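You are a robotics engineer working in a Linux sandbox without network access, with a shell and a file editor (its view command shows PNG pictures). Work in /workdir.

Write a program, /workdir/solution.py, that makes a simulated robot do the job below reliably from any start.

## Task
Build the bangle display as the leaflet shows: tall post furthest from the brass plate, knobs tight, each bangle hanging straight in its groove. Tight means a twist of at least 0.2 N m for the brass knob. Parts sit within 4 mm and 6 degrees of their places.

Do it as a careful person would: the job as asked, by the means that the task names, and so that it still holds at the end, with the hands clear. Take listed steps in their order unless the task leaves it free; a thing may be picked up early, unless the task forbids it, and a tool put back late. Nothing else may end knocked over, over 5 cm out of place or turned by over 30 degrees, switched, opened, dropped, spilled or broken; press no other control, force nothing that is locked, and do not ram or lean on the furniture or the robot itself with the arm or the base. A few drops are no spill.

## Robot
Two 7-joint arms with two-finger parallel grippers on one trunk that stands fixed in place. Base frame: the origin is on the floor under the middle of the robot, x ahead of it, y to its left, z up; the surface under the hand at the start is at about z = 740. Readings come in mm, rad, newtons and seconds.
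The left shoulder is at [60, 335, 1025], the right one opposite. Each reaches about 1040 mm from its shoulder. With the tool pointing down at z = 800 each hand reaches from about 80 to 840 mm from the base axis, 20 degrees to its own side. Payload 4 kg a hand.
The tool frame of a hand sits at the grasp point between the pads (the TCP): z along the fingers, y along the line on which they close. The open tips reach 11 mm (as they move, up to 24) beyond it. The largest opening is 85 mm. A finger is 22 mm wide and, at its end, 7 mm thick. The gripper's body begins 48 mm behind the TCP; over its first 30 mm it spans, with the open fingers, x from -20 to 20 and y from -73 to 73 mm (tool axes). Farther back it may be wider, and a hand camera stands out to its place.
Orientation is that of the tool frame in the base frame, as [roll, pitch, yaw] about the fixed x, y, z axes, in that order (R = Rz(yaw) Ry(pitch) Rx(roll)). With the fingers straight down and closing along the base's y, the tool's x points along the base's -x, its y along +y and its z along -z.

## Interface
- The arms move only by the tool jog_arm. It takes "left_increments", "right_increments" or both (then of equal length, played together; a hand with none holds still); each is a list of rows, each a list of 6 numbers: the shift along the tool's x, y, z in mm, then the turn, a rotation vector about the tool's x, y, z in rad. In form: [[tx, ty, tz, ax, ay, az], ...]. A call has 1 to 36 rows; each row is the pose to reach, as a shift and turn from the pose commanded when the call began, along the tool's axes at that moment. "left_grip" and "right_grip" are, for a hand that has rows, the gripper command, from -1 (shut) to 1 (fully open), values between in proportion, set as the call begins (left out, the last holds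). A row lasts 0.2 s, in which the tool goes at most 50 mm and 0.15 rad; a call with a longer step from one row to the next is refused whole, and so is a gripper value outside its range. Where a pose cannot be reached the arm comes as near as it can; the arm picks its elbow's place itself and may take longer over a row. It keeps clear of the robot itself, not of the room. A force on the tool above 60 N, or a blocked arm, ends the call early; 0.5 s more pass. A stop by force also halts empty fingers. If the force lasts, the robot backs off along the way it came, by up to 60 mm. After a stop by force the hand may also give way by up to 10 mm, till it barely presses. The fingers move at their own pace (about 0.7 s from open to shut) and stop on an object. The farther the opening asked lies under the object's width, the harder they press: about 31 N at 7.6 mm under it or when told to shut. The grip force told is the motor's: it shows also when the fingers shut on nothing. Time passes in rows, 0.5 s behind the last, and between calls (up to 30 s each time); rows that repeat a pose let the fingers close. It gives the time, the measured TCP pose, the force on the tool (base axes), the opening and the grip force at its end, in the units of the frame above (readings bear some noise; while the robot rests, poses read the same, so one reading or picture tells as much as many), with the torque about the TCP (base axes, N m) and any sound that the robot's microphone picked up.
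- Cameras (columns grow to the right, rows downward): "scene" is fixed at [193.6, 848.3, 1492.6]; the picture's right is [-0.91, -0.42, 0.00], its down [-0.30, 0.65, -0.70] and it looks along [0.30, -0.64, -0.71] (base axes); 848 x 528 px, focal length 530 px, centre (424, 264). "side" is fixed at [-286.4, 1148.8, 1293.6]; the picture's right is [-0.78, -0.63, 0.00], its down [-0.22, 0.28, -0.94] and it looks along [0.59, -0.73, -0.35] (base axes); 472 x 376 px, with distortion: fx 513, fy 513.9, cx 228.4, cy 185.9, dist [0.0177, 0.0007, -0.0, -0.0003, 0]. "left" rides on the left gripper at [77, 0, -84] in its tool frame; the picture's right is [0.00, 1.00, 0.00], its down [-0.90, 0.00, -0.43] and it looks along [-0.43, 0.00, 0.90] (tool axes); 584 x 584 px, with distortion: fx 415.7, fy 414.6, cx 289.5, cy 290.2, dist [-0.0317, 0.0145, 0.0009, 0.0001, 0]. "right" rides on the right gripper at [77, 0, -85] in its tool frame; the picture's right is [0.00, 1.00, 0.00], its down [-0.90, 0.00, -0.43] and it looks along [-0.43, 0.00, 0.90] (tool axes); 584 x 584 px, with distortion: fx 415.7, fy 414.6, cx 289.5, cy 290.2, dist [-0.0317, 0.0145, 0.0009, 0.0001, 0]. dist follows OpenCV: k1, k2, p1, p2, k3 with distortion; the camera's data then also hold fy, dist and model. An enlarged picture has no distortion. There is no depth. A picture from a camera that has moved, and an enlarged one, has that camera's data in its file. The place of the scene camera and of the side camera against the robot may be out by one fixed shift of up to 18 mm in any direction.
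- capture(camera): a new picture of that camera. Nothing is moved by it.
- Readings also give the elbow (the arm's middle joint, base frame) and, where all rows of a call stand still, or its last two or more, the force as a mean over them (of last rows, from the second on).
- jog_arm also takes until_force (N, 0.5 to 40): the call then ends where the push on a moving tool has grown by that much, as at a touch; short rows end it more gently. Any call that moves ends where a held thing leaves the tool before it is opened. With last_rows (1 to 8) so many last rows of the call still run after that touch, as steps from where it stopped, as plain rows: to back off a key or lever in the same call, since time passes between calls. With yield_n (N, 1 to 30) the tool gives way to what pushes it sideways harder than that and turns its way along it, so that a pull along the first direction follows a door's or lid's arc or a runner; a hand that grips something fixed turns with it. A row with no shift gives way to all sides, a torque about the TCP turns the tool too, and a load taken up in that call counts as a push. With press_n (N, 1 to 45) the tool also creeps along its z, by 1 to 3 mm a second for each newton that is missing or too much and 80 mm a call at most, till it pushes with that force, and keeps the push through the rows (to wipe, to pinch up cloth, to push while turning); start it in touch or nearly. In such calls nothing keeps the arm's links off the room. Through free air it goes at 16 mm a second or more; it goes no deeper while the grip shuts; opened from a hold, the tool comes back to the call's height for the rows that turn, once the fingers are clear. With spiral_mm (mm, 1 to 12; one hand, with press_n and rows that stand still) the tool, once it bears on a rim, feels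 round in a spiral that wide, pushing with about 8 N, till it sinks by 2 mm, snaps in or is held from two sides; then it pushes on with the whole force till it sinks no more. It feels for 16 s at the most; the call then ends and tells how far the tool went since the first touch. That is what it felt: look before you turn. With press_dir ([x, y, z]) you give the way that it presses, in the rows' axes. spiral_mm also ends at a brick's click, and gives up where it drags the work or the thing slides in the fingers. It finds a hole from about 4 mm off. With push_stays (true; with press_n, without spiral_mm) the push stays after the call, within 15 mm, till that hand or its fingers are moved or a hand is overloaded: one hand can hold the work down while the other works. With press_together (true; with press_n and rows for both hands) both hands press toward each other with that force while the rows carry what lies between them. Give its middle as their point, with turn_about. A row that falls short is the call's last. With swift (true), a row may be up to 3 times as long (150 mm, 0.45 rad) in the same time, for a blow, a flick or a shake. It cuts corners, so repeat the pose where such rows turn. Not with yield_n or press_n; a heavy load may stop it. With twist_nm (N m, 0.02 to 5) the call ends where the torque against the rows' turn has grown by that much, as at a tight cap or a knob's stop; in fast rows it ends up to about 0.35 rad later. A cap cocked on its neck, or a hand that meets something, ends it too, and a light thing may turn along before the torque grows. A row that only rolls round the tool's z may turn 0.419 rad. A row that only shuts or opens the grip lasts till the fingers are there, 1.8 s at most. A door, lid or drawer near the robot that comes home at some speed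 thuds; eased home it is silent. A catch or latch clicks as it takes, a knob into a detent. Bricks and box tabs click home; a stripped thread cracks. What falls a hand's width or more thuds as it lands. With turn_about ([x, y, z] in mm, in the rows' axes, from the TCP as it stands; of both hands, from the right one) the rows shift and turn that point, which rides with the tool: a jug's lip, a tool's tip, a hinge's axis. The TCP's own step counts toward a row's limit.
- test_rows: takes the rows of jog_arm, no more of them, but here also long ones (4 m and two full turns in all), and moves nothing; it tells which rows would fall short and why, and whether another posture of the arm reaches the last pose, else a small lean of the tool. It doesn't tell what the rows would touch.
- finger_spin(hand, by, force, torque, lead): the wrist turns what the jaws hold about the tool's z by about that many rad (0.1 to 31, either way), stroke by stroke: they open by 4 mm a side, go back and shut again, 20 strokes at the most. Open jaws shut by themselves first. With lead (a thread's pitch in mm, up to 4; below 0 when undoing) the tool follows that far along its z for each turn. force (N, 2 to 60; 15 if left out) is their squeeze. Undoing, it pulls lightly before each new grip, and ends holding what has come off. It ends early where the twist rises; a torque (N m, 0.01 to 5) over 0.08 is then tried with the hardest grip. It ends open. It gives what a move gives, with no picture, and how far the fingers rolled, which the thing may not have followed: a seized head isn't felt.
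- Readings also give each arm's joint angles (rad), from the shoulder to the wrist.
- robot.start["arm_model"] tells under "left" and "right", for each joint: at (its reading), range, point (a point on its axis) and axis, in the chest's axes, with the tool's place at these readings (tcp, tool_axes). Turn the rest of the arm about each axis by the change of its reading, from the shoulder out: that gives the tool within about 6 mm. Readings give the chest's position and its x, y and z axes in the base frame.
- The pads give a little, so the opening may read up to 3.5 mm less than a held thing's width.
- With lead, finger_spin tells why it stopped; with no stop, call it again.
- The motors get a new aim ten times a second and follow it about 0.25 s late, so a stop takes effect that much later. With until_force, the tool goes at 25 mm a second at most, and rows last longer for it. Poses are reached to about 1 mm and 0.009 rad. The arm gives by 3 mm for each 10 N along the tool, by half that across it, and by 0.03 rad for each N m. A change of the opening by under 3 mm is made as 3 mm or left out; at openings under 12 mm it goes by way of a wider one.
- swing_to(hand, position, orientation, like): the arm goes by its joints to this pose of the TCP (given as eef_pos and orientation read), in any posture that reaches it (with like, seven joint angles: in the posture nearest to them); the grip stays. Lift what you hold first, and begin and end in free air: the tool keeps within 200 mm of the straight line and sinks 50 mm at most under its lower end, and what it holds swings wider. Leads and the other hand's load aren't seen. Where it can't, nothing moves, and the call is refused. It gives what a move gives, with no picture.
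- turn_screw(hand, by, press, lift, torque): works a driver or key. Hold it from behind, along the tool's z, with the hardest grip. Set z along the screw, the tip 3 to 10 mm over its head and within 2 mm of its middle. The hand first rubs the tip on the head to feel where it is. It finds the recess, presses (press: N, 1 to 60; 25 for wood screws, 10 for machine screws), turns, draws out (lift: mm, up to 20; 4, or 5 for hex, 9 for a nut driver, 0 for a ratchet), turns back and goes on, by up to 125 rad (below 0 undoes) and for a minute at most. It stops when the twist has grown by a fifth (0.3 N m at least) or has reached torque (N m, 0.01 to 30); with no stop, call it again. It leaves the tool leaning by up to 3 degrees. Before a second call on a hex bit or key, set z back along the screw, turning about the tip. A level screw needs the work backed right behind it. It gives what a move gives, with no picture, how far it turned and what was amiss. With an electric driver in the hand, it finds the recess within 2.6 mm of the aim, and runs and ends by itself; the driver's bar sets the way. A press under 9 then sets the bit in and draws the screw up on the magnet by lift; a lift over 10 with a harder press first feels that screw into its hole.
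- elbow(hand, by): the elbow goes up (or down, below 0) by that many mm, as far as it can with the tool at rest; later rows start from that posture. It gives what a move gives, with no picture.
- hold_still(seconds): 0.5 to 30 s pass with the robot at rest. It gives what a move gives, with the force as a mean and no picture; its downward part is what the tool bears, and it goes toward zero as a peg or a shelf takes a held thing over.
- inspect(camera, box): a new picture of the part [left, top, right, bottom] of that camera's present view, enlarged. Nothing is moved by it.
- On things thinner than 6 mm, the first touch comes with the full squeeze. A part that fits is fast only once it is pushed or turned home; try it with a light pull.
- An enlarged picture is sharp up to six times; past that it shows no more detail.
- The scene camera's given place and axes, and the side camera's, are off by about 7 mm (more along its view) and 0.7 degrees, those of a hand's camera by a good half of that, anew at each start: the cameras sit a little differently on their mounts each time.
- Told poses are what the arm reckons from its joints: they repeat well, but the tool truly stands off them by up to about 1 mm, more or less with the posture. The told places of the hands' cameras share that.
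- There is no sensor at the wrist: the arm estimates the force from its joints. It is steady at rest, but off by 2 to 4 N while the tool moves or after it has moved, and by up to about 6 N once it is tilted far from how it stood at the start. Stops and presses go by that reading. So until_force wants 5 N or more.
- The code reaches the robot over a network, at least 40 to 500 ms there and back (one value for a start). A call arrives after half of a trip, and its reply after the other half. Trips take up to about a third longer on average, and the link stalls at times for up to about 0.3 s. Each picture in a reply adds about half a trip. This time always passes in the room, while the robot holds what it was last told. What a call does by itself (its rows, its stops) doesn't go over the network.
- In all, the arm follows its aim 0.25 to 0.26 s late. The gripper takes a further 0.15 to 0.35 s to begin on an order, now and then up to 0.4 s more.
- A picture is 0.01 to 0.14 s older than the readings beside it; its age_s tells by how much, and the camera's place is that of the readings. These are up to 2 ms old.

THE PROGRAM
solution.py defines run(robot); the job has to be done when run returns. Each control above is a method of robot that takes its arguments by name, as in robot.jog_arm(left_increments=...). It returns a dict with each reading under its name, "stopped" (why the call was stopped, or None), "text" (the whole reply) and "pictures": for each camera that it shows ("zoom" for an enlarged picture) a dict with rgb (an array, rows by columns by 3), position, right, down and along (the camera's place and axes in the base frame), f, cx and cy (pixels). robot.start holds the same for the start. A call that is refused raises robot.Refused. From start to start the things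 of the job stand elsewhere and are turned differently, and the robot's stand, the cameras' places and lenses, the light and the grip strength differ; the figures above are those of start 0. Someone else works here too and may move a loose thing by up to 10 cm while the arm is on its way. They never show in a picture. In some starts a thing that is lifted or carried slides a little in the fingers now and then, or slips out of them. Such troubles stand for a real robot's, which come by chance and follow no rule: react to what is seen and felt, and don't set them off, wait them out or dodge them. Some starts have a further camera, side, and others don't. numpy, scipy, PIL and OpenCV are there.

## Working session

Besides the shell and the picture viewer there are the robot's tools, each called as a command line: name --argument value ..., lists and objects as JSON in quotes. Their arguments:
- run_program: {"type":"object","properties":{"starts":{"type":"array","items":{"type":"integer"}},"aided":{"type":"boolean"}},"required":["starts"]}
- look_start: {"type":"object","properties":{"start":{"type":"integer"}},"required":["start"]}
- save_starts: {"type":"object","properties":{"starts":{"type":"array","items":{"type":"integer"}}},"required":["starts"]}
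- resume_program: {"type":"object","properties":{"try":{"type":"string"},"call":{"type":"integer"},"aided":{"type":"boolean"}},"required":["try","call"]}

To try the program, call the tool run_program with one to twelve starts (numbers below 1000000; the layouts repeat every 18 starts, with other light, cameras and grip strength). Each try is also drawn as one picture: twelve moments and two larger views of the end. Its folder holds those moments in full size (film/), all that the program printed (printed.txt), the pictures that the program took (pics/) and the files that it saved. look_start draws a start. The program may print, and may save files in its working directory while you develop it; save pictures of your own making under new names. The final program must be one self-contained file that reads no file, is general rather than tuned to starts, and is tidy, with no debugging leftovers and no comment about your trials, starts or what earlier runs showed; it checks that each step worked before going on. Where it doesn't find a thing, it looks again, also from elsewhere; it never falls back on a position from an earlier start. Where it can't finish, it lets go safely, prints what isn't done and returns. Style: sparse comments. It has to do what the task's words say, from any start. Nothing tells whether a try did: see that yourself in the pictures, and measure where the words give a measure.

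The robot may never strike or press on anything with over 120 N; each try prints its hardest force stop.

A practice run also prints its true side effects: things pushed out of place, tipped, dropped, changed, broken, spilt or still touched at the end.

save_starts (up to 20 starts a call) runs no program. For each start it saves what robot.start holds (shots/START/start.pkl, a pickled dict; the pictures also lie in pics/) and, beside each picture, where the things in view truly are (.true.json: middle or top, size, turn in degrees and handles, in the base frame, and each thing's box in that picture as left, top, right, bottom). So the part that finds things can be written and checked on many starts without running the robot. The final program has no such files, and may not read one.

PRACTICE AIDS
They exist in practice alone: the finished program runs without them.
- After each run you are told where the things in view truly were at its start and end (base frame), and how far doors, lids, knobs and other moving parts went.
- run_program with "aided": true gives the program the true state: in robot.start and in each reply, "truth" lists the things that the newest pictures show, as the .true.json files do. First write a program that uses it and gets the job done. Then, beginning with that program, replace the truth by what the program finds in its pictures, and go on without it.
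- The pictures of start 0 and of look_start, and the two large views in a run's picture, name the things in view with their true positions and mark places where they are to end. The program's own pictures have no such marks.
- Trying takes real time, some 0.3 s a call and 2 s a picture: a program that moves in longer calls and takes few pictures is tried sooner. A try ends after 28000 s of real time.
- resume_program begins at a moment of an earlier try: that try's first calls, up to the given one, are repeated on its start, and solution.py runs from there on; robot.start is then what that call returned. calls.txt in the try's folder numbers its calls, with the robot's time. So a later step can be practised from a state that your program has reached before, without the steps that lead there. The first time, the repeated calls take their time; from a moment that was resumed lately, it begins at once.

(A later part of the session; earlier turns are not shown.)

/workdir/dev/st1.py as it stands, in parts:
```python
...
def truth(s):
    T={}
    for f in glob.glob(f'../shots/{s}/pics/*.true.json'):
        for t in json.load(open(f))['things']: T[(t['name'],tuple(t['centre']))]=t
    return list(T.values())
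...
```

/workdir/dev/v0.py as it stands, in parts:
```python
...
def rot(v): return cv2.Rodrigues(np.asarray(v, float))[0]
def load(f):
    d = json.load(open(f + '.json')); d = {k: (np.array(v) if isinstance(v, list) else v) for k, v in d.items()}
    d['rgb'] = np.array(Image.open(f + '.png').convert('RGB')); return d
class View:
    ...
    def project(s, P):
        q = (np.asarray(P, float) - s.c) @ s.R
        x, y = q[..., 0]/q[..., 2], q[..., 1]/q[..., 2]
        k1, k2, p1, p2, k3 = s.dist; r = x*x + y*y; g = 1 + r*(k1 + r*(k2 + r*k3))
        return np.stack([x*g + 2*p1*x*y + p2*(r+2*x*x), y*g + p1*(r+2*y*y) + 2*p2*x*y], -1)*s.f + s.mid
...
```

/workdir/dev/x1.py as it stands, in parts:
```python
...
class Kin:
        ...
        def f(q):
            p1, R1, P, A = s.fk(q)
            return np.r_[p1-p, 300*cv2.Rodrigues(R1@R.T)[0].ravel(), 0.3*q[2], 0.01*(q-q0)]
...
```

View /tmp/m1.png

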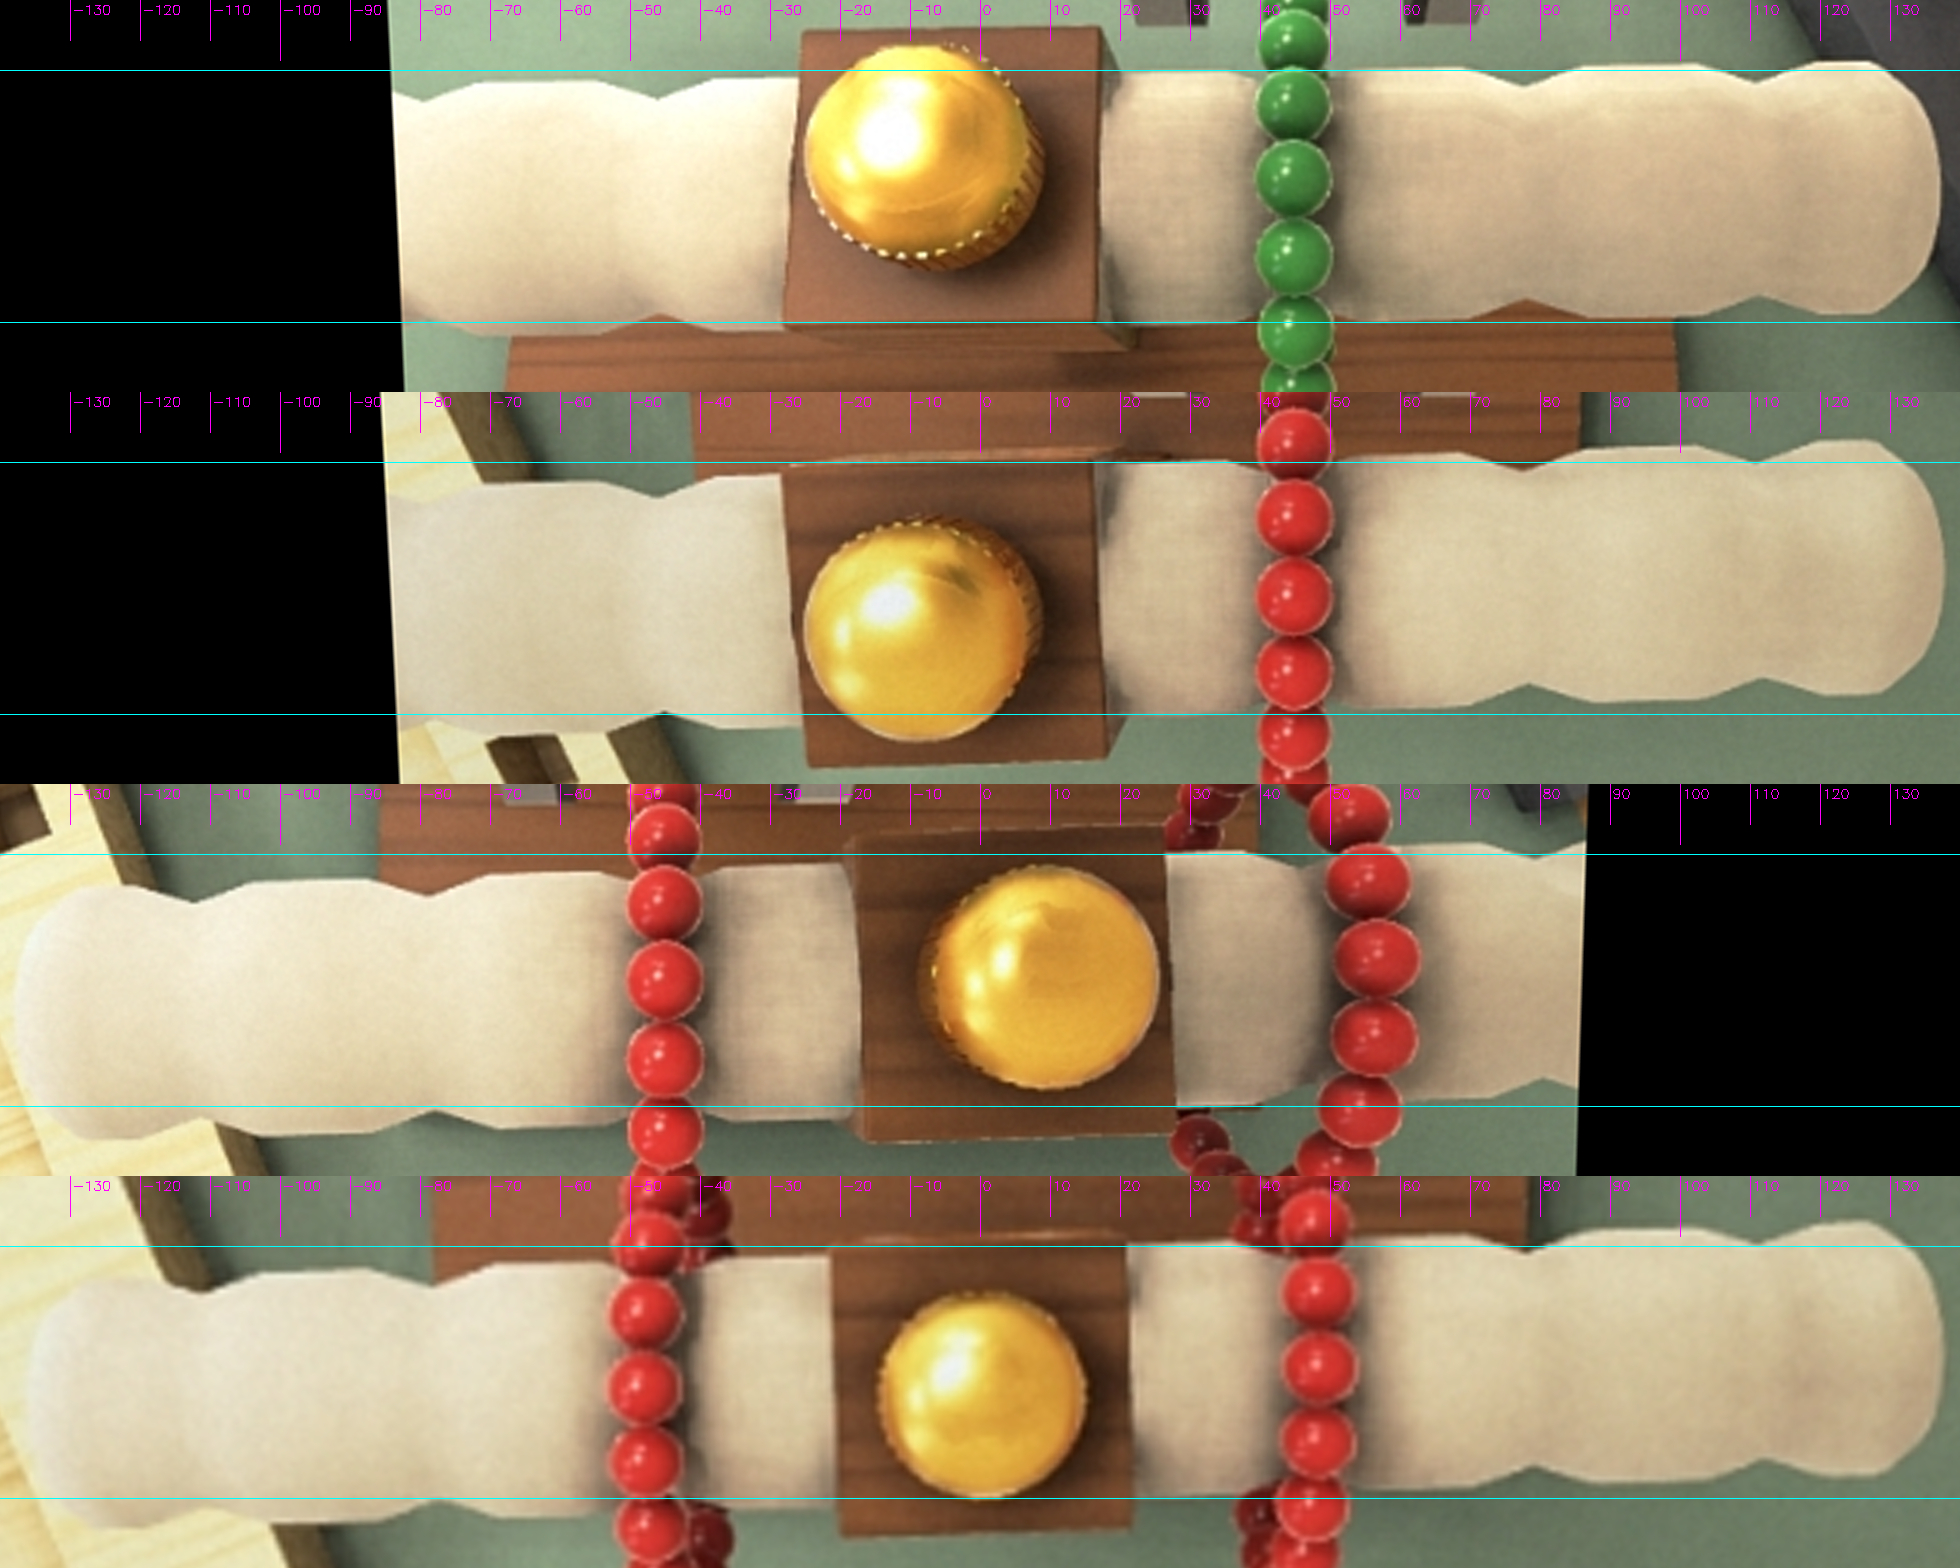

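View /tmp/m2.png

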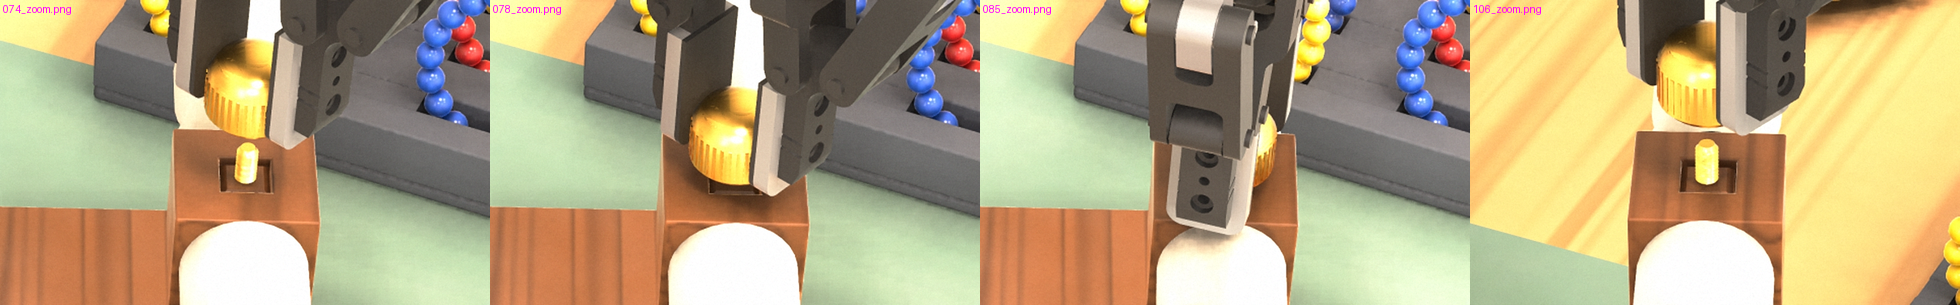

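```bash
cd /workdir/dev
cat ../runs/005_start0/pics/057_left.json; echo; cat ../runs/005_start0/pics/058_zoom.json; echo; cat > st2.py <<'E'
from st1 import *
acc={}
for s in S:
    F=sorted(glob.glob(f'../runs/009_start{s}/pics/*_left.png'))[1:]; V=[View(load(f[:-4])) for f in F]; T=truth(s)
    v=V[4]; hsv=cv2.cvtColor(cv2.GaussianBlur(v.img,(0,0),1)/255,cv2.COLOR_RGB2HSV)
    def add(n,hsv,uv):
        acc.setdefault(n,[]).append(hsv[uv[:,1].astype(int).clip(0,583),uv[:,0].astype(int).clip(0,583)])
    for t in T:
        if 'bangle' in t['name']:
            R=rot([0,0,np.radians(t['yaw'])]); k=np.linspace(-1,1,30)
            best=None
            for d in np.arange(-7,8):
                uv=v.project(t['centre']+np.c_[0*k+d,36.5*np.sin(k),36.5*np.cos(k)]@R.T)
                m=hsv[uv[:,1].astype(int),uv[:,0].astype(int),1].mean()
                if best is None or m>best[0]: best=m,uv
            add(t['name'].split()[0],hsv,best[1])
    g=lambda n:[t for t in T if n in t['name']]
    tp=np.array(g('tall')[0]['centre']); sp=np.array(g('short')[0]['centre']); e=(tp-sp)[:2]/150; m=(tp+sp)[:2]/2
    rng=np.random.default_rng(0)
    for i in (5,6,7):
        h=cv2.cvtColor(cv2.GaussianBlur(V[i].img,(0,0),1)/255,cv2.COLOR_RGB2HSV)
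        for k in (-22,22): add('knob',h,V[i].project(np.r_[m+k*e,785]+rng.uniform(-5,5,(30,3))))
        add('rack',h,V[i].project(np.r_[m+48*e,770]+rng.uniform(-5,5,(30,3))*[1,3,0]))
        add('post',h,V[i].project(np.r_[tp[:2],860]+rng.uniform(-4,4,(30,3))*[1,1,15]))
        b=g('bar')[1]; R=rot([0,0,np.radians(b['yaw'])])
        if i==5: add('velvet',h,V[i].project(b['centre']+(rng.uniform(-1,1,(60,3))*[40,8,0]+[80,0,5])@R.T))
    bb=np.mean([t['centre'] for t in g('bangle')],0)
    add('table',hsv,v.project([bb[0]+140,bb[1]-40,740]+rng.uniform(-20,20,(100,3))*[1,1,0]))
    for i in (0,1,2,3):
        h=cv2.cvtColor(cv2.GaussianBlur(V[i].img,(0,0),1)/255,cv2.COLOR_RGB2HSV)
        add('plinth',h,V[i].project(np.array(g('plinth')[0]['centre'])+[0,0,15]+rng.uniform(-1,1,(100,3))*[20,90,0]))
for n,a in acc.items():
    a=np.vstack(a); a[:,0]=(a[:,0]+40)%360-40
    print(f'{n:7s}',*[np.percentile(a[:,k],(3,15,50,85,97)) for k in range(3)])
E
python3 st2.py
```

```text
{"position": [521.7, 127.4, 1084.4], "right": [-0.926, -0.3777, -0.0032], "down": [-0.3423, 0.8357, 0.4295], "along": [-0.1594, 0.3988, -0.903], "f": 415.7, "cx": 289.5, "cy": 290.2, "fy": 414.6, "dist": [-0.0317, 0.0145, 0.0009, 0.0001, 0], "model": "radial", "age_s": 0.036}
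{"position": [521.7, 127.4, 1084.6], "right": [-0.926, -0.3777, -0.0034], "down": [-0.3424, 0.8357, 0.4293], "along": [-0.1592, 0.3987, -0.9031], "f": 2673.6, "cx": 301.4, "cy": 843.2, "age_s": 0.031}
green   [106.67 111.41 114.58 117.96 119.78] [0.48 0.52 0.55 0.58 0.61] [0.2  0.37 0.48 0.58 0.66]
blue    [220.94 221.5  222.75 223.87 224.74] [0.55 0.61 0.66 0.69 0.72] [0.38 0.47 0.59 0.7  0.78]
purple  [ 30.77  34.16 279.94 284.91 289.1 ] [0.42 0.48 0.52 0.55 0.58] [0.34 0.41 0.5  0.6  0.67]
red     [1.5  2.1  2.83 3.75 4.62] [0.69 0.73 0.77 0.8  0.82] [0.47 0.57 0.71 0.84 0.9 ]
orange  [17.67 18.98 20.33 22.21 23.88] [0.76 0.8  0.83 0.87 0.91] [0.29 0.57 0.8  0.95 0.99]
yellow  [40.2  42.25 44.9  48.62 52.31] [0.74 0.8  0.83 0.87 0.89] [0.59 0.71 0.85 0.95 0.99]
knob    [35.3  37.58 44.87 56.42 61.76] [0.09 0.3  0.62 0.73 0.75] [0.66 0.77 0.91 0.99 1.  ]
rack    [35.3  38.78 43.94 48.92 51.48] [0.34 0.36 0.39 0.42 0.46] [0.67 0.79 0.9  0.98 1.  ]
post    [25.24 26.67 29.22 33.9  51.98] [0.24 0.47 0.56 0.65 0.68] [0.27 0.33 0.41 0.62 0.97]
velvet  [33.47 41.81 49.23 54.77 59.58] [0.11 0.14 0.19 0.25 0.57] [0.66 0.85 0.91 0.98 1.  ]
table   [28.9  30.93 33.54 37.28 42.06] [0.5  0.52 0.54 0.57 0.59] [0.75 0.78 0.88 0.96 0.97]
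plinth  [22.35 23.2  24.41 25.86 26.57] [0.5  0.54 0.59 0.62 0.65] [0.44 0.51 0.59 0.66 0.73]
```

```bash
mkdir -p /workdir/src; cd /workdir/src; cat > a_base.py <<'E'
"""Builds the bangle display with the left arm, guided by that hand's camera. Lengths are in mm."""
from collections import namedtuple

import cv2
import numpy as np
from scipy.linalg import eigh
from scipy.ndimage import gaussian_filter1d, maximum_filter
from scipy.optimize import least_squares, minimize
from scipy.spatial.transform import Rotation

TABLE_Z = 740.0
TRAY_TOP = 6.0
PLINTH = (260.0, 160.0, 30.0)
SOCKET_Y, SOCKET_WIDTH, SOCKET_DEPTH = 48.0, 20.7, 21.0
RACK_TOP, RACK_FLOOR = 30.0, 10.0
POST_WIDTH, TENON_WIDTH, TENON_LENGTH, STUD_LENGTH = 20.0, 14.0, 35.0, 11.0
HUB = (40.0, 40.0, 36.0)
BAR_END, BAR_RADIUS, GROOVE_RADIUS = 130.0, 18.0, 15.5
GROOVES = (45.0, 78.0, 111.0)
KNOB_RADIUS, KNOB_HEIGHT = 13.25, 23.0
RING_RADIUS, BEAD_RADIUS = 36.5, 5.0
RING_STAND = 46.0
RING_SAG = RING_RADIUS - BEAD_RADIUS - GROOVE_RADIUS - 1.0

# The leaflet: the side of the plinth (the brass plate is at -y) and the bangles from the hub outward.
Tier = namedtuple('Tier', 'name length side colours')
TIERS = (Tier('short', 110.0, -1, ('green', 'blue', 'purple')),
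         Tier('tall', 200.0, 1, ('red', 'orange', 'yellow')))

X, Y, Z = np.eye(3)
DOWN = np.diag([-1.0, 1.0, -1.0])
CAMERA_AT, CAMERA_PITCH = np.array([77.0, 0.0, -84.0]), 25.45
rad = np.radians


def rot(vector):
    return cv2.Rodrigues(np.asarray(vector, float))[0]


def rotvec(matrix):
    return Rotation.from_matrix(matrix).as_rotvec()


def frame(place=(0, 0, 0), axes=np.eye(3)):
    pose = np.eye(4)
    pose[:3, :3], pose[:3, 3] = axes, place
    return pose


def apply(pose, points):
    return np.asarray(points, float) @ pose[:3, :3].T + pose[:3, 3]


def inverse(pose):
    return frame(-pose[:3, 3] @ pose[:3, :3], pose[:3, :3].T)


def nudged(pose, step):
    """The pose after a shift and a turn (degrees) along its own axes."""
    return pose @ frame(step[:3], rot(rad(step[3:])))


def shifted(pose, by):
    return frame(pose[:3, 3] + by, pose[:3, :3])


def at_height(pose, z):
    return shifted(pose, Z * (z - pose[2, 3]))


def flat(place, yaw):
    return frame(place, rot(Z * rad(yaw)))


def heading(vector):
    return np.degrees(np.arctan2(vector[1], vector[0]))


def unit(vectors):
    return vectors / np.maximum(np.linalg.norm(vectors, axis=-1, keepdims=True), 1e-9)


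def apart(a, b):
    return np.linalg.norm(a[:3, 3] - b[:3, 3])


def angle(a, b):
    return np.degrees(np.arccos(np.clip(unit(a) @ unit(b), -1, 1)))


def ramp(value, zero, one):
    return np.clip((value - zero) / (one - zero), 0, 1)


def grid(xs, ys, zs):
    return np.stack(np.meshgrid(xs, ys, zs), -1).reshape(-1, 3).astype(float)


def circle(radius, z, count=24):
    turn = np.linspace(0, 2 * np.pi, count, endpoint=False)
    return np.c_[radius * np.cos(turn), radius * np.sin(turn), np.full(count, float(z))]


def square(width, z, y=0.0):
    return np.array([[-1, -1, 0], [1, -1, 0], [1, 1, 0], [-1, 1, 0]]) * width / 2 + (0, y, z)


def block(length, width, low, high):
    return grid((-length / 2, length / 2), (-width / 2, width / 2), (low, high))


E
cat > b_see.py <<'E'
# ---------------------------------------------------------------- pictures

# Hue, its tolerance, and the saturations at which a colour begins and is sure.
TINTS = {'red': (2, 7, .5, .62), 'orange': (20, 6, .68, .76), 'yellow': (46, 10, .62, .72),
         'green': (115, 22, .32, .42), 'blue': (222, 20, .3, .45), 'purple': (280, 22, .3, .42),
         'brass': (43, 11, .48, .6)}


def finger_hulls(opening):
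    """Convex pieces of the gripper that its own camera sees, in the tool frame."""
    tip = np.interp(opening, (29, 51, 85), (24.5, 21.5, 13))
    gap = opening / 2 - 0.7
    hulls = [grid((-25, 25), (-60, 60), (-55, -48))]
    for side in (-1, 1):
        pad = np.vstack([grid((-12, 12), (gap, gap + 9), [tip]), grid((-12, 12), (gap, gap + 15), (tip - 8, tip - 60))])
        link = np.vstack([grid((-15, 15), (gap + 5, gap + 36), (tip - 36, tip - 60)), grid((-15, 15), (35, 80), (-60, -75))])
        hulls += [pad * (1, side, 1), link * (1, side, 1)]
    return hulls


class View:
    """One picture with its camera; `mount` corrects the told place of the camera on the hand."""

    def __init__(self, picture, tool, opening, mount):
        self.rgb = np.asarray(picture['rgb'])[..., :3].astype(np.float32)
        u, _, vt = np.linalg.svd(np.c_[picture['right'], picture['down'], picture['along']])
        self.told = frame(picture['position'], u @ vt)
        self.focal = np.array([picture['f'], picture.get('fy', picture['f'])], float)
        self.middle = np.array([picture['cx'], picture['cy']], float)
        self.lens = np.array(picture.get('dist', np.zeros(5)), float)
        self.tool = tool
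        self.materials = {}
        self.remount(mount)
        self.mask = np.ones(self.rgb.shape[:2], np.uint8)
        self.hide(tool, finger_hulls(opening))

    def remount(self, mount):
        self.pose = nudged(self.told, mount)
        self.eye = self.pose[:3, 3]

    def project(self, points):
        local = (np.asarray(points, float) - self.eye) @ self.pose[:3, :3]
        depth = np.maximum(local[..., 2], 5.0)
        x, y = local[..., 0] / depth, local[..., 1] / depth
        k1, k2, p1, p2, k3 = self.lens
        r = np.minimum(x * x + y * y, 1.5)
        gain = 1 + r * (k1 + r * (k2 + r * k3))
        bent = np.stack([x * gain + 2 * p1 * x * y + p2 * (r + 2 * x * x),
                         y * gain + p1 * (r + 2 * y * y) + 2 * p2 * x * y], -1)
        return bent * self.focal + self.middle

    def scale(self, points):
        """Pixels per mm."""
        return self.focal[0] / np.maximum((points - self.eye) @ self.pose[:3, 2], 5.0)

    def hide(self, pose, hulls, margin=3):
        for hull in hulls:
            corners = cv2.convexHull(self.project(apply(pose, hull)).clip(-2e4, 2e4).round().astype(np.int32))
            cv2.fillConvexPoly(self.mask, corners, 0)
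            cv2.polylines(self.mask, [corners], True, 0, 2 * margin)

    def without(self, pose, hulls, margin=3):
        """A copy in which what these solids cover is left out."""
        other = object.__new__(View)
        other.__dict__.update(self.__dict__, mask=self.mask.copy())
        other.hide(pose, hulls, margin)
        return other

    def sees(self, pixels, border=4):
        size = np.array(self.mask.shape[::-1])
        index = pixels.round().clip(0, size - 1).astype(int)
        inside = ((pixels > border) & (pixels < size - 1 - border)).all(-1)
        return inside & (self.mask[index[..., 1], index[..., 0]] > 0)

    def material(self, name):
        """How much each pixel looks like this material, from 0 to 1."""
        if name not in self.materials:
            smooth = cv2.GaussianBlur(self.rgb, (0, 0), 0.8) / 255
            hue, sat, val = cv2.split(cv2.cvtColor(smooth, cv2.COLOR_RGB2HSV))
            hue = (hue + 40) % 360 - 40
            if name == 'wood':
                like = (ramp(hue, 6, 12) * ramp(hue, 40, 34) * ramp(sat, .22, .35) * ramp(sat, .8, .72)
                        * np.maximum(ramp(hue, 30, 27), ramp(val, .62, .48)))
            elif name == 'velvet':
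                like = ramp(sat, .36, .24) * ramp(val, .45, .65) * np.maximum(ramp(abs(hue - 40), 45, 30), ramp(sat, .1, .05))
            elif name == 'dark':
                like = ramp(val, .38, .2)
            else:
                middle, spread, weak, strong = TINTS[name]
                like = ramp(abs(hue - middle), 1.5 * spread, spread) * ramp(sat, weak, strong) * ramp(val, .06, .14)
                if name == 'brass':
                    like *= ramp(val, .35, .5)
            self.materials[name] = like.astype(np.float32)
        return self.materials[name]

    def sample(self, name, points, unseen=0.0):
        pixels = self.project(points).astype(np.float32)
        rows = pixels.reshape(-1, pixels.shape[-2], 2)
        like = cv2.remap(self.material(name), rows[..., 0], rows[..., 1], cv2.INTER_LINEAR).reshape(pixels.shape[:-1])
        return np.where(self.sees(pixels, 1), like, unseen)

    def edges(self, points, tangents, reach):
        """The strongest edge across each outline point: its pixel, the normal, the offset and the strength."""
        start = self.project(points)
        along = unit(self.project(points + 0.2 * tangents) - start)
        normal = np.c_[-along[:, 1], along[:, 0]]
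        steps = np.arange(-reach - 2, reach + 2.01, 0.5)
        spots = (start[:, None, None] + steps[None, :, None, None] * normal[:, None, None]
                 + np.arange(-2, 3)[None, None, :, None] * along[:, None, None]).astype(np.float32)
        spots = spots.reshape(len(start), -1, 2)
        profile = cv2.remap(self.rgb, spots[..., 0], spots[..., 1], cv2.INTER_LINEAR, borderMode=cv2.BORDER_REPLICATE)
        profile = np.sqrt(255 * profile.reshape(len(start), len(steps), 5, 3).mean(2))
        slope = np.linalg.norm(gaussian_filter1d(profile, 1.6, axis=1, order=1), axis=2)
        usable = self.sees(start[:, None] + steps[None, :, None] * normal[:, None], 1)
        best = (slope * usable * (1 - 0.3 * (steps / (reach + 2)) ** 2))[:, 4:-4].argmax(1) + 4
        before, peak, after = (slope[np.arange(len(start)), best + k] for k in (-1, 0, 1))
        offset = steps[best] + 0.5 * np.clip(0.5 * (before - after) / np.minimum(before - 2 * peak + after, -1e-6), -1, 1)
        return start + offset[:, None] * normal, normal, offset, peak


# ---------------------------------------------------------------- shapes of the parts

def along_path(corners, spacing, closed=True):
    """Points and tangents along a polygon, keeping a little off its sharp corners."""
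    corners = np.asarray(corners, float)
    if closed:
        corners = np.vstack([corners, corners[:1]])
    lengths = np.linalg.norm(np.diff(corners, axis=0), axis=1)
    ends = np.cumsum(lengths)
    count = max(4, int(ends[-1] / spacing))
    marks = (np.arange(count) + 0.5) * ends[-1] / count
    index = np.searchsorted(ends, marks)
    left = ends[index] - marks
    tangents = unit(corners[index + 1] - corners[index])
    keep = (lengths[index] < 3 * spacing) | (np.minimum(left, lengths[index] - left) > 0.5 * spacing)
    return np.hstack([corners[index + 1] - tangents * left[:, None], tangents])[keep]


def silhouette(view, pose, hulls, spacing):
    """The outline of a union of convex solids, as rows of point and tangent in their frame."""
    pixels = [view.project(apply(pose, hull)).astype(np.float32) for hull in hulls]
    order = [cv2.convexHull(p, returnPoints=False).ravel() for p in pixels]
    rows = []
    for i, hull in enumerate(hulls):
        path = along_path(hull[order[i]], spacing[i])
        spots = view.project(apply(pose, path[:, :3]))
        free = [all(cv2.pointPolygonTest(pixels[k][order[k]], tuple(spot), True) < -1.5
                    for k in range(len(hulls)) if k != i) for spot in spots.tolist()]
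        rows.append(path[free])
    return np.vstack(rows)


class Plinth:
    """Its frame is in the middle of its top, x along its length."""
    hulls = [block(*PLINTH[:2], -PLINTH[2], 0)]
    sockets = [square(SOCKET_WIDTH, 0, side * SOCKET_Y) for side in (-1, 1)]
    marks = [('wood', grid(np.linspace(-120, 120, 9), (-70, -35, 0, 35, 70), [0]), 1.0),
             ('wood', along_path(square(2, 0) * (152, 102, 0), 25)[:, :3], -1.0),
             ('dark', grid((-4, 4), (-52, -44, 44, 52), [0]), 0.1)]

    def __init__(self, open_sides=(-1, 1)):
        self.open = [self.sockets[side > 0] for side in open_sides]

    def outline(self, view, pose):
        return np.vstack([silhouette(view, pose, self.hulls, [7])] + [along_path(s, 3.5) for s in self.open])


class Socket:
    def outline(self, view, pose):
        return along_path(square(SOCKET_WIDTH, 0), 1.2)


class Post:
    """Its frame is in the middle of its foot."""

    def __init__(self, length):
        self.length = length
        self.top = length + TENON_LENGTH + STUD_LENGTH
        neck = length + TENON_LENGTH
        tenon = np.vstack([block(TENON_WIDTH, TENON_WIDTH, length, neck - 2), square(TENON_WIDTH - 2, neck)])
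        self.stud = np.vstack([circle(2.9, neck + 2, 12), circle(2.9, self.top - 0.5, 12)])
        self.hulls = [block(POST_WIDTH, POST_WIDTH, 0, length), tenon, self.stud]
        levels = np.linspace(SOCKET_DEPTH + 5, length, 7)
        self.marks = [('wood', grid([0], [0], np.r_[levels, neck - 12]), 1.0),
                      ('wood', np.vstack([circle(24, z, 6) for z in levels[::2]]), -0.6),
                      ('wood', grid([0], [0], (self.top + 12, self.top + 24)), -0.2),
                      ('brass', grid([0], [0], (self.top - 5, self.top - 1)), 0.35)]
        self.sunk = SOCKET_DEPTH - 1

    def outline(self, view, pose):
        body = block(POST_WIDTH, POST_WIDTH, self.sunk, self.length)
        return np.vstack([silhouette(view, pose, [body, self.hulls[1]], [4, 2]),
                          silhouette(view, pose, [self.stud], [2])])


class HeldPost(Post):
    def outline(self, view, pose):
        body = self.hulls[0]
        rows = silhouette(view, pose, [body], [1.5])
        rows = rows[(rows[:, 2] < 1) | (np.arange(len(rows)) % 3 == 0)]
        return np.vstack([rows[rows[:, 2] < self.length - 3], silhouette(view, pose, [self.stud], [1])])


class Bar:
    """Its frame is in the middle of the hub, x along the bar and z along the hole."""
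    profile = np.array([(HUB[0] / 2, BAR_RADIUS)]
                       + [step for g in GROOVES for step in ((g - 8, BAR_RADIUS), (g, GROOVE_RADIUS), (g + 8, BAR_RADIUS))]
                       + [(BAR_END - 3, BAR_RADIUS), (BAR_END, BAR_RADIUS - 3)])
    hub = block(*HUB[:2], -HUB[2] / 2, HUB[2] / 2)
    arms = [np.vstack([circle(BAR_RADIUS, side * x, 16) for x in (HUB[0] / 2, BAR_END)])[:, ::-1] for side in (-1, 1)]
    hulls = [hub] + arms
    marks = [('wood', np.delete(grid((-14, 0, 14), (-14, 0, 14), [18]), 4, 0), 1.0),
             ('dark', grid([0], [0], [18]), 0.15),
             ('velvet', grid(np.r_[-120:-25:15, 30:125:15], (-7, 7), [10]), 1.0),
             ('velvet', grid(np.r_[-120:-25:30, 30:125:30], (-27, 27), [0]), -0.3),
             ('wood', grid((-34, 34), (-8, 8), [10]), -0.5)]

    def __init__(self, bare=True):
        self.bare = bare

    def outline(self, view, pose):
        eye = apply(inverse(pose), view.eye)
        facing, distance = np.arctan2(eye[2], eye[1]), np.hypot(eye[1], eye[2])
        xs = np.arange(HUB[0] / 2 + 4.5, BAR_END - 4, 2.0)
        radii = np.interp(xs, *self.profile.T)
        slopes = (np.interp(xs + 0.1, *self.profile.T) - radii) / 0.1
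        rows = []
        for side in (-1, 1):
            spread = np.arccos(np.clip((radii + slopes * (side * eye[0] - xs)) / distance, -1, 1))
            for turn in (facing - spread, facing + spread):
                out = np.c_[np.zeros(len(xs)), np.cos(turn), np.sin(turn)]
                points = side * xs[:, None] * X + radii[:, None] * out
                rows.append(np.hstack([points, unit(side * X + slopes[:, None] * out)])[abs(spread - np.pi / 2) < 0.6])
            cap = np.vstack([circle(r, side * x) for x, r in self.profile[-3:]])[:, ::-1]
            end = silhouette(view, pose, [cap], [2])
            rows.append(end[side * end[:, 0] > BAR_END - 3.5])
        rows = np.vstack(rows)
        rows = rows[view.without(pose, [self.hub]).sees(view.project(apply(pose, rows[:, :3])))]
        rows = [rows, along_path(square(HUB[0], HUB[2] / 2), 2.5)]
        if self.bare:
            rows.append(along_path(square(TENON_WIDTH + 1, HUB[2] / 2), 2))
        return np.vstack(rows)


class Knob:
    """Its frame is in the middle of its underside."""
    hulls = [np.vstack([circle(r, z) for r, z in ((13, 0), (KNOB_RADIUS, 1), (KNOB_RADIUS, 13), (12.6, 14.5), (10.8, 18),
                                                   (7.5, 21), (3.5, 22.6), (0.5, KNOB_HEIGHT))])]
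    marks = [('brass', np.vstack([circle(6, 12, 8), circle(10, 12, 12)]), 1.0),
             ('brass', circle(21, 10, 16), -1.0)]

    def outline(self, view, pose):
        return silhouette(view, pose, self.hulls, [1.5])


class Ring:
    """A bangle; its frame is in its middle, x along its axis."""
    line = circle(RING_RADIUS, 0, 60)[:, ::-1]
    hulls = [np.vstack([circle(RING_RADIUS + BEAD_RADIUS, x) for x in (-BEAD_RADIUS, BEAD_RADIUS)])[:, ::-1]]

    def __init__(self, colour):
        self.colour = colour
        arc = circle(RING_RADIUS, 0, 20)[:, ::-1]
        arc = arc[arc[:, 2] > -1]
        self.marks = [(colour, arc, 1.0), (colour, np.vstack([arc + 13 * X, arc - 13 * X]), -0.6),
                      (colour, grid([0], (-52, 52), [0]), -0.3)]


# ---------------------------------------------------------------- finding parts

Fit = namedtuple('Fit', 'pose quality')


def search(views, marks, z, around, reach, yaws=(0,), cell=3.0, count=4):
    """The best level poses of a part at height z, by the materials that the pictures show at its marks."""
    pad = int(max(np.hypot(*points[:, :2].T).max() for _, points, _ in marks) / cell) + 2
    nx, ny = (2 * int(r / cell) + 1 for r in np.broadcast_to(reach, 2))
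    xs, ys = (around[k] + cell * (np.arange(n + 2 * pad) - pad - n // 2) for k, n in enumerate((nx, ny)))
    plane = np.stack(np.meshgrid(xs, ys, [0.0], indexing='ij'), -1)[:, :, 0]
    maps = {}
    scores = np.zeros((len(yaws), nx, ny), np.float32)
    for name, points, weight in marks:
        for score, yaw in zip(scores, yaws):
            for x, y, height in points @ rot(Z * rad(yaw)).T:
                key = name, round(height)
                if key not in maps:
                    seen = np.array([v.sample(name, plane + Z * (z + height), np.nan) for v in views])
                    known = ~np.isnan(seen)
                    maps[key] = ((np.nansum(seen, 0) + 0.003) / (known.sum(0) + 0.01)).astype(np.float32)
                i, j = pad + round(x / cell), pad + round(y / cell)
                score += weight / len(points) * maps[key][i:i + nx, j:j + ny]
    best = scores.max(0)
    peaks = np.argwhere(best == maximum_filter(best, 2 * int(12 / cell) + 1))
    peaks = peaks[np.argsort(-best[tuple(peaks.T)])][:count]
    return [Fit(flat((xs[pad + i], ys[pad + j], z), yaws[scores[:, i, j].argmax()]), float(best[i, j])) for i, j in peaks]


def matches(view, part, pose, reach):
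    rows = part.outline(view, pose)
    rows = rows[view.sees(view.project(apply(pose, rows[:, :3])))]
    if not len(rows):
        return np.zeros((0, 3)), np.zeros((0, 2)), np.zeros((0, 2)), np.zeros(0), np.zeros(0)
    return (rows[:, :3],) + view.edges(apply(pose, rows[:, :3]), rows[:, 3:] @ pose[:3, :3].T, reach)


def fit_edges(views, part, guess, doubt, reaches=(10, 6, 3, 2), pivot=(0, 0, 0)):
    """Draws a part's outline onto the edges in the pictures.

    `doubt` is how far the guess may be off, along and about its own axes through `pivot`. The quality
    is the share of the outline that lies on edges, taken in the direction that is worst supported.
    """
    doubt = np.asarray(doubt, float)
    start, back = guess @ frame(pivot), frame(-np.asarray(pivot, float))
    step = np.zeros(6)

    def posed(step):
        return nudged(start, step * doubt) @ back

    def misses(step):
        pose = posed(step)
        return np.concatenate([((view.project(apply(pose, points)) - pixels) * normals).sum(1)
                               for view, (points, pixels, normals, _, _) in zip(views, found)])

    for reach in list(reaches) + [4]:
        found = [matches(view, part, posed(step), reach) for view in views]
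        strong = np.concatenate([f[4] for f in found]) > 1.2
        if strong.sum() < 12:
            return Fit(guess, 0.0)
        miss = misses(step)
        slopes = np.array([(misses(step + 0.01 * d) - miss) / 0.01 for d in np.eye(6)]).T
        change = np.zeros(6)
        for width in np.geomspace(reach, max(reach / 5, 0.5), 8):
            weights = 0.3 * strong / (width ** 2 + (miss + slopes @ change) ** 2)
            change = -np.linalg.solve(slopes.T * weights @ slopes + np.eye(6), slopes.T * weights @ miss + step)
        previous, step = step, step + change
    good = strong & (abs(miss) < 1.3)
    support = eigh(slopes[good].T @ slopes[good] + 30 * np.eye(6), slopes.T @ slopes + 30 * np.eye(6), eigvals_only=True)
    return Fit(posed(previous), float(min(good.mean(), 0.5 * (good.mean() + support[0]))))


def fit_ring(views, colour, guess, doubt, floor=-np.inf):
    """Lays a drawn bangle over the pixels of its colour; the quality is how well the two agree."""
    doubt = np.asarray(doubt, float)
    free = np.flatnonzero(doubt)
    gains = [np.where(view.mask > 0, view.material(colour) - 0.45, 0).astype(np.float32) for view in views]

    def posed(values):
        step = np.zeros(6)
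        step[free] = values * doubt[free]
        return nudged(guess, step)

    def cover(pose):
        points = apply(pose, Ring.line)
        points = points[points[:, 2] > floor]
        gain = area = 0.0
        for view, gains_here in zip(views, gains):
            pixels, radii = view.project(points), 0.88 * BEAD_RADIUS * view.scale(points)
            low = np.maximum((pixels - radii[:, None]).min(0) - 2, 0).astype(int)
            high = np.minimum((pixels + radii[:, None]).max(0) + 3, view.mask.shape[::-1]).astype(int)
            if (high <= low).any():
                continue
            drawn = np.zeros((high - low)[::-1], np.uint8)
            for (u, v), radius in zip(((pixels - low) * 16).astype(int).tolist(), (radii * 16 - 8).astype(int).tolist()):
                cv2.circle(drawn, (u, v), max(radius, 1), 255, -1, cv2.LINE_AA, 4)
            window = np.s_[low[1]:high[1], low[0]:high[0]]
            size = 255 * view.scale(guess[:3, 3]) ** 2
            gain += float((drawn * gains_here[window]).sum()) / size
            area += float((drawn * view.mask[window]).sum()) / size
        return gain, area

    values = np.zeros(len(free))
    for size in (0.7, 0.2):
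        simplex = values + size * np.vstack([np.zeros(len(free)), np.eye(len(free))])
        values = minimize(lambda v: 3 * v @ v - cover(posed(v))[0], values, method='Nelder-Mead',
                          options=dict(initial_simplex=simplex, xatol=0.02, fatol=0.3, maxfev=200)).x
    gain, area = cover(posed(values))
    return Fit(posed(values), 0.45 + gain / area if area > 150 else 0.0)


def calibrate(views, plinth):
    """The camera's mounting error and the plinth's pose, from pictures of it taken from several sides."""
    doubt = np.array([5, 5, 3, 1, 1, 1, 30, 30, 0.7, 0.02, 0.02, 10])
    state = np.zeros(12)
    part = Plinth()

    def misses(state):
        pose = nudged(plinth, state[6:])
        rows = [state / doubt * 2]
        for view, (points, pixels, normals, _, strength) in zip(views, found):
            view.remount(state[:6])
            rows.append(((view.project(apply(pose, points)) - pixels) * normals).sum(1)[strength > 1.2])
        return np.concatenate(rows)

    found = [matches(view, part, plinth, 16) for view in views]
    for reach in (16, 12, 8, 5, 3, 2):
        misses(state)
        found = [matches(view, part, nudged(plinth, state[6:]), reach) for view in views]
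        state = least_squares(misses, state, loss='cauchy', f_scale=max(reach / 4, 0.7), x_scale=doubt).x
    misses(state)
    pose = nudged(plinth, state[6:])
    quality = min(np.mean(abs(matches(view, part, pose, 4)[3]) < 1.3) for view in views)
    return state[:6], Fit(pose, quality)


E
cd ../dev; cat > h.py <<'E'
import glob, json, numpy as np, cv2, time
from PIL import Image
for _f in sorted(glob.glob('/workdir/src/[ab]_*.py')): exec(compile(open(_f).read(), _f, 'exec'))
np.set_printoptions(precision=2, suppress=True, linewidth=190)
def loadpic(f):
    f = f[:-4] if f.endswith('.png') else f
    d = json.load(open(f + '.json')); d['rgb'] = np.array(Image.open(f + '.png').convert('RGB')); return d
def toolof(pic):
    u,_,vt=np.linalg.svd(np.c_[pic['right'],pic['down'],pic['along']]); C=u@vt
    a=rad(25.4); Ct=np.c_[[0,1,0],[-np.cos(a),0,-np.sin(a)],[-np.sin(a),0,np.cos(a)]]
    R=C@Ct.T
    return frame(np.array(pic['position'])-R@np.array([77,0,-84.3]),R)
def lv(f, opening=85, mount=np.zeros(6)):
    p=loadpic(f); v=View(p,toolof(p),opening,mount); v.name=f; return v
def truth(s):
    T={}
    for f in glob.glob(f'/workdir/shots/{s}/pics/*.true.json'):
        for t in json.load(open(f))['things']: T[(t['name'],tuple(t['centre']))]=t
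    return lambda n:[t for t in T.values() if n in t['name']]
def draw(v, items, k=2, mask=True):
    im=v.rgb.copy()
    if mask: im[v.mask==0]=im[v.mask==0]*.7+[40,0,40]
    im=cv2.resize(im.clip(0,255).astype(np.uint8),None,fx=k,fy=k,interpolation=cv2.INTER_CUBIC)
    for part,pose in items:
        if isinstance(part,Ring):
            for u in v.project(apply(pose,Ring.line)): cv2.circle(im,tuple(((u+.5)*k).astype(int).tolist()),1,(255,255,255),-1)
            continue
        m=matches(v,part,pose,4)
        for u,o,s in zip(v.project(apply(pose,m[0])),m[3],m[4]):
            cv2.circle(im,tuple(((u+.5)*k).astype(int).tolist()),1,(0,255,255) if abs(o)<1.3 and s>1.2 else (255,0,255),-1)
    return im
def sheet(ims, cols, w, out='/tmp/m1.png'):
    ims=[cv2.resize(i if i.ndim==3 else np.dstack([i]*3),(w,int(w*i.shape[0]/i.shape[1])),interpolation=cv2.INTER_AREA) for i in ims]
    h=max(i.shape[0] for i in ims); M=np.zeros((h*((len(ims)+cols-1)//cols),w*cols,3),np.uint8)
    for k,i in enumerate(ims): M[k//cols*h:k//cols*h+i.shape[0],k%cols*w:k%cols*w+w]=i
    Image.fromarray(M).save(out)
def desc(T): return f'({T[0,3]:6.1f} {T[1,3]:6.1f} {T[2,3]:6.1f}) yaw {heading(T[:3,0]):6.1f} tilt {angle(T[:3,2],Z):4.1f}'
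S=(1,3,4,5,6,7,8,11,13,14)
def survey(s,m=np.zeros(6)):
    F=sorted(glob.glob(f'/workdir/runs/009_start{s}/pics/*_left.png'))[1:]
    return [lv(f,85 if i<6 else 40,m) for i,f in enumerate(F)]
E
cat > t1.py <<'E'
from h import *
ims=[]; M={}
for s in S:
    V=survey(s); g=truth(s); t=time.time()
    c=search([V[0]],Plinth.marks,770,(550,100),(300,400),np.arange(-180,0,4.),cell=5,count=2)
    f=fit_edges([V[0]],Plinth(),c[0].pose,(10,10,5,.01,.01,5),(14,10,6,3,2))
    t1=time.time()-t
    m,p=calibrate(V[:4],at_height(f.pose,770)); M[s]=np.r_[m]
    tr=g('plinth')[0]
    print(s,[round(x.quality,2) for x in c],round(f.quality,2),m,desc(p.pose),round(p.quality,2),tr['centre'][:2],tr['yaw'],f'{t1:.1f} {time.time()-t:.1f}')
    for v in V[:4]:
        q=fit_edges([v],Plinth(),p.pose,(3,3,.01,.01,.01,2),(3,2)); print('    ',q.pose[:2,3]-p.pose[:2,3],round(q.quality,2),end='')
    print()
    if s in (4,11): ims+=[draw(v,[(Plinth(),p.pose)]) for v in V[:3]]
sheet(ims,3,660); import pickle; pickle.dump(M,open('mounts.pkl','wb'))
E
python3 t1.py
```

```text
1 [1.09, 0.61] 1.0 [  0.43  -3.82 -10.09  -0.38   0.52  -0.56] ( 579.1  141.6  771.6) yaw  -80.9 tilt  0.0 0.9 [579.0, 142.0] -82.0 0.1 0.4
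     [0.08 0.05] 1.0     [ 0.1  -0.12] 0.96     [-0.19  0.01] 0.81     [0.05 0.12] 0.95
3 [1.09, 1.09] 0.98 [-2.92 -1.26  6.77  0.17  0.29  0.02] ( 569.8  133.9  771.7) yaw  -96.7 tilt  0.0 0.97 [569.0, 134.0] -97.0 0.1 0.4
     [ 0.01 -0.02] 0.98     [ 0.03 -0.01] 0.97     [-0.06 -0.  ] 0.95     [0.02 0.03] 0.97
4 [1.09, 0.62] 0.8 [ 2.95  5.51 -0.84 -0.1   0.13 -0.24] ( 470.2  173.6  771.1) yaw  -82.9 tilt  0.0 0.91 [470.0, 173.0] -83.0 0.1 0.4
     [-0.04  0.04] 0.81     [-0.09  0.04] 0.98     [0.17 0.05] 0.89     [-0.04 -0.15] 0.97
5 [1.09, 0.62] 0.9 [-1.48 -0.62  3.76  0.04  0.07 -0.69] ( 477.5  147.5  771.1) yaw -100.5 tilt  0.0 0.93 [477.0, 149.0] -101.0 0.1 0.4
     [-0.05  0.05] 0.91     [-0.04  0.  ] 0.99     [0.09 0.06] 0.86     [-0.04 -0.07] 0.97
6 [1.07, 0.61] 0.88 [ 0.43 -3.53  5.52 -0.77  0.19  0.05] ( 618.4  161.2  769.9) yaw -105.8 tilt  0.0 0.87 [620.0, 161.0] -106.0 0.1 0.3
     [0.04 0.04] 0.79     [0.02 0.05] 0.81     [ 0.02 -0.09] 0.9     [-0.04  0.01] 0.98
7 [1.09, 0.61] 0.79 [-0.68  0.43  0.71  0.1   0.05  0.22] ( 491.6  144.3  772.0) yaw -107.0 tilt  0.0 0.94 [491.0, 145.0] -107.0 0.1 0.4
     [-0.01 -0.01] 0.82     [ 0.02 -0.01] 1.0     [-0.03  0.  ] 0.94     [0.01 0.01] 0.99
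8 [1.09, 0.61] 0.88 [ 2.12  1.08 -5.04 -0.07  0.29 -0.14] ( 590.4  101.9  771.8) yaw  -94.9 tilt  0.0 0.94 [591.0, 103.0] -95.0 0.1 0.3
     [-0.02 -0.03] 0.9     [-0.06  0.04] 0.98     [0.09 0.06] 0.96     [-0.01 -0.08] 0.99
11 [1.09, 0.61] 0.89 [ 4.22 -0.08  0.07 -0.01  0.48  0.23] ( 525.0  197.5  771.3) yaw  -82.8 tilt  0.0 0.91 [525.0, 197.0] -83.0 0.1 0.4
     [-0.02  0.02] 0.9     [-0.07  0.06] 1.0     [0.12 0.01] 0.82     [-0.04 -0.09] 0.98
13 [1.09, 0.61] 0.76 [-3.51  0.19  1.88 -0.24  0.42  0.18] ( 468.4  144.8  770.8) yaw  -59.5 tilt  0.0 0.87 [469.0, 145.0] -60.0 0.1 0.4
     [ 0.03 -0.03] 0.77     [-0.09  0.1 ] 1.0     [ 0.14 -0.01] 0.99     [-0.03 -0.03] 0.99
14 [1.08, 0.61] 0.85 [-3.3   2.26 -0.5  -0.09  0.2  -0.21] ( 499.4  174.8  772.4) yaw  -66.2 tilt  0.0 0.91 [500.0, 175.0] -66.0 0.1 0.4
     [ 0.04 -0.02] 0.86     [-0.   -0.01] 0.97     [-0.04  0.  ] 0.94     [0.01 0.02] 1.0
```

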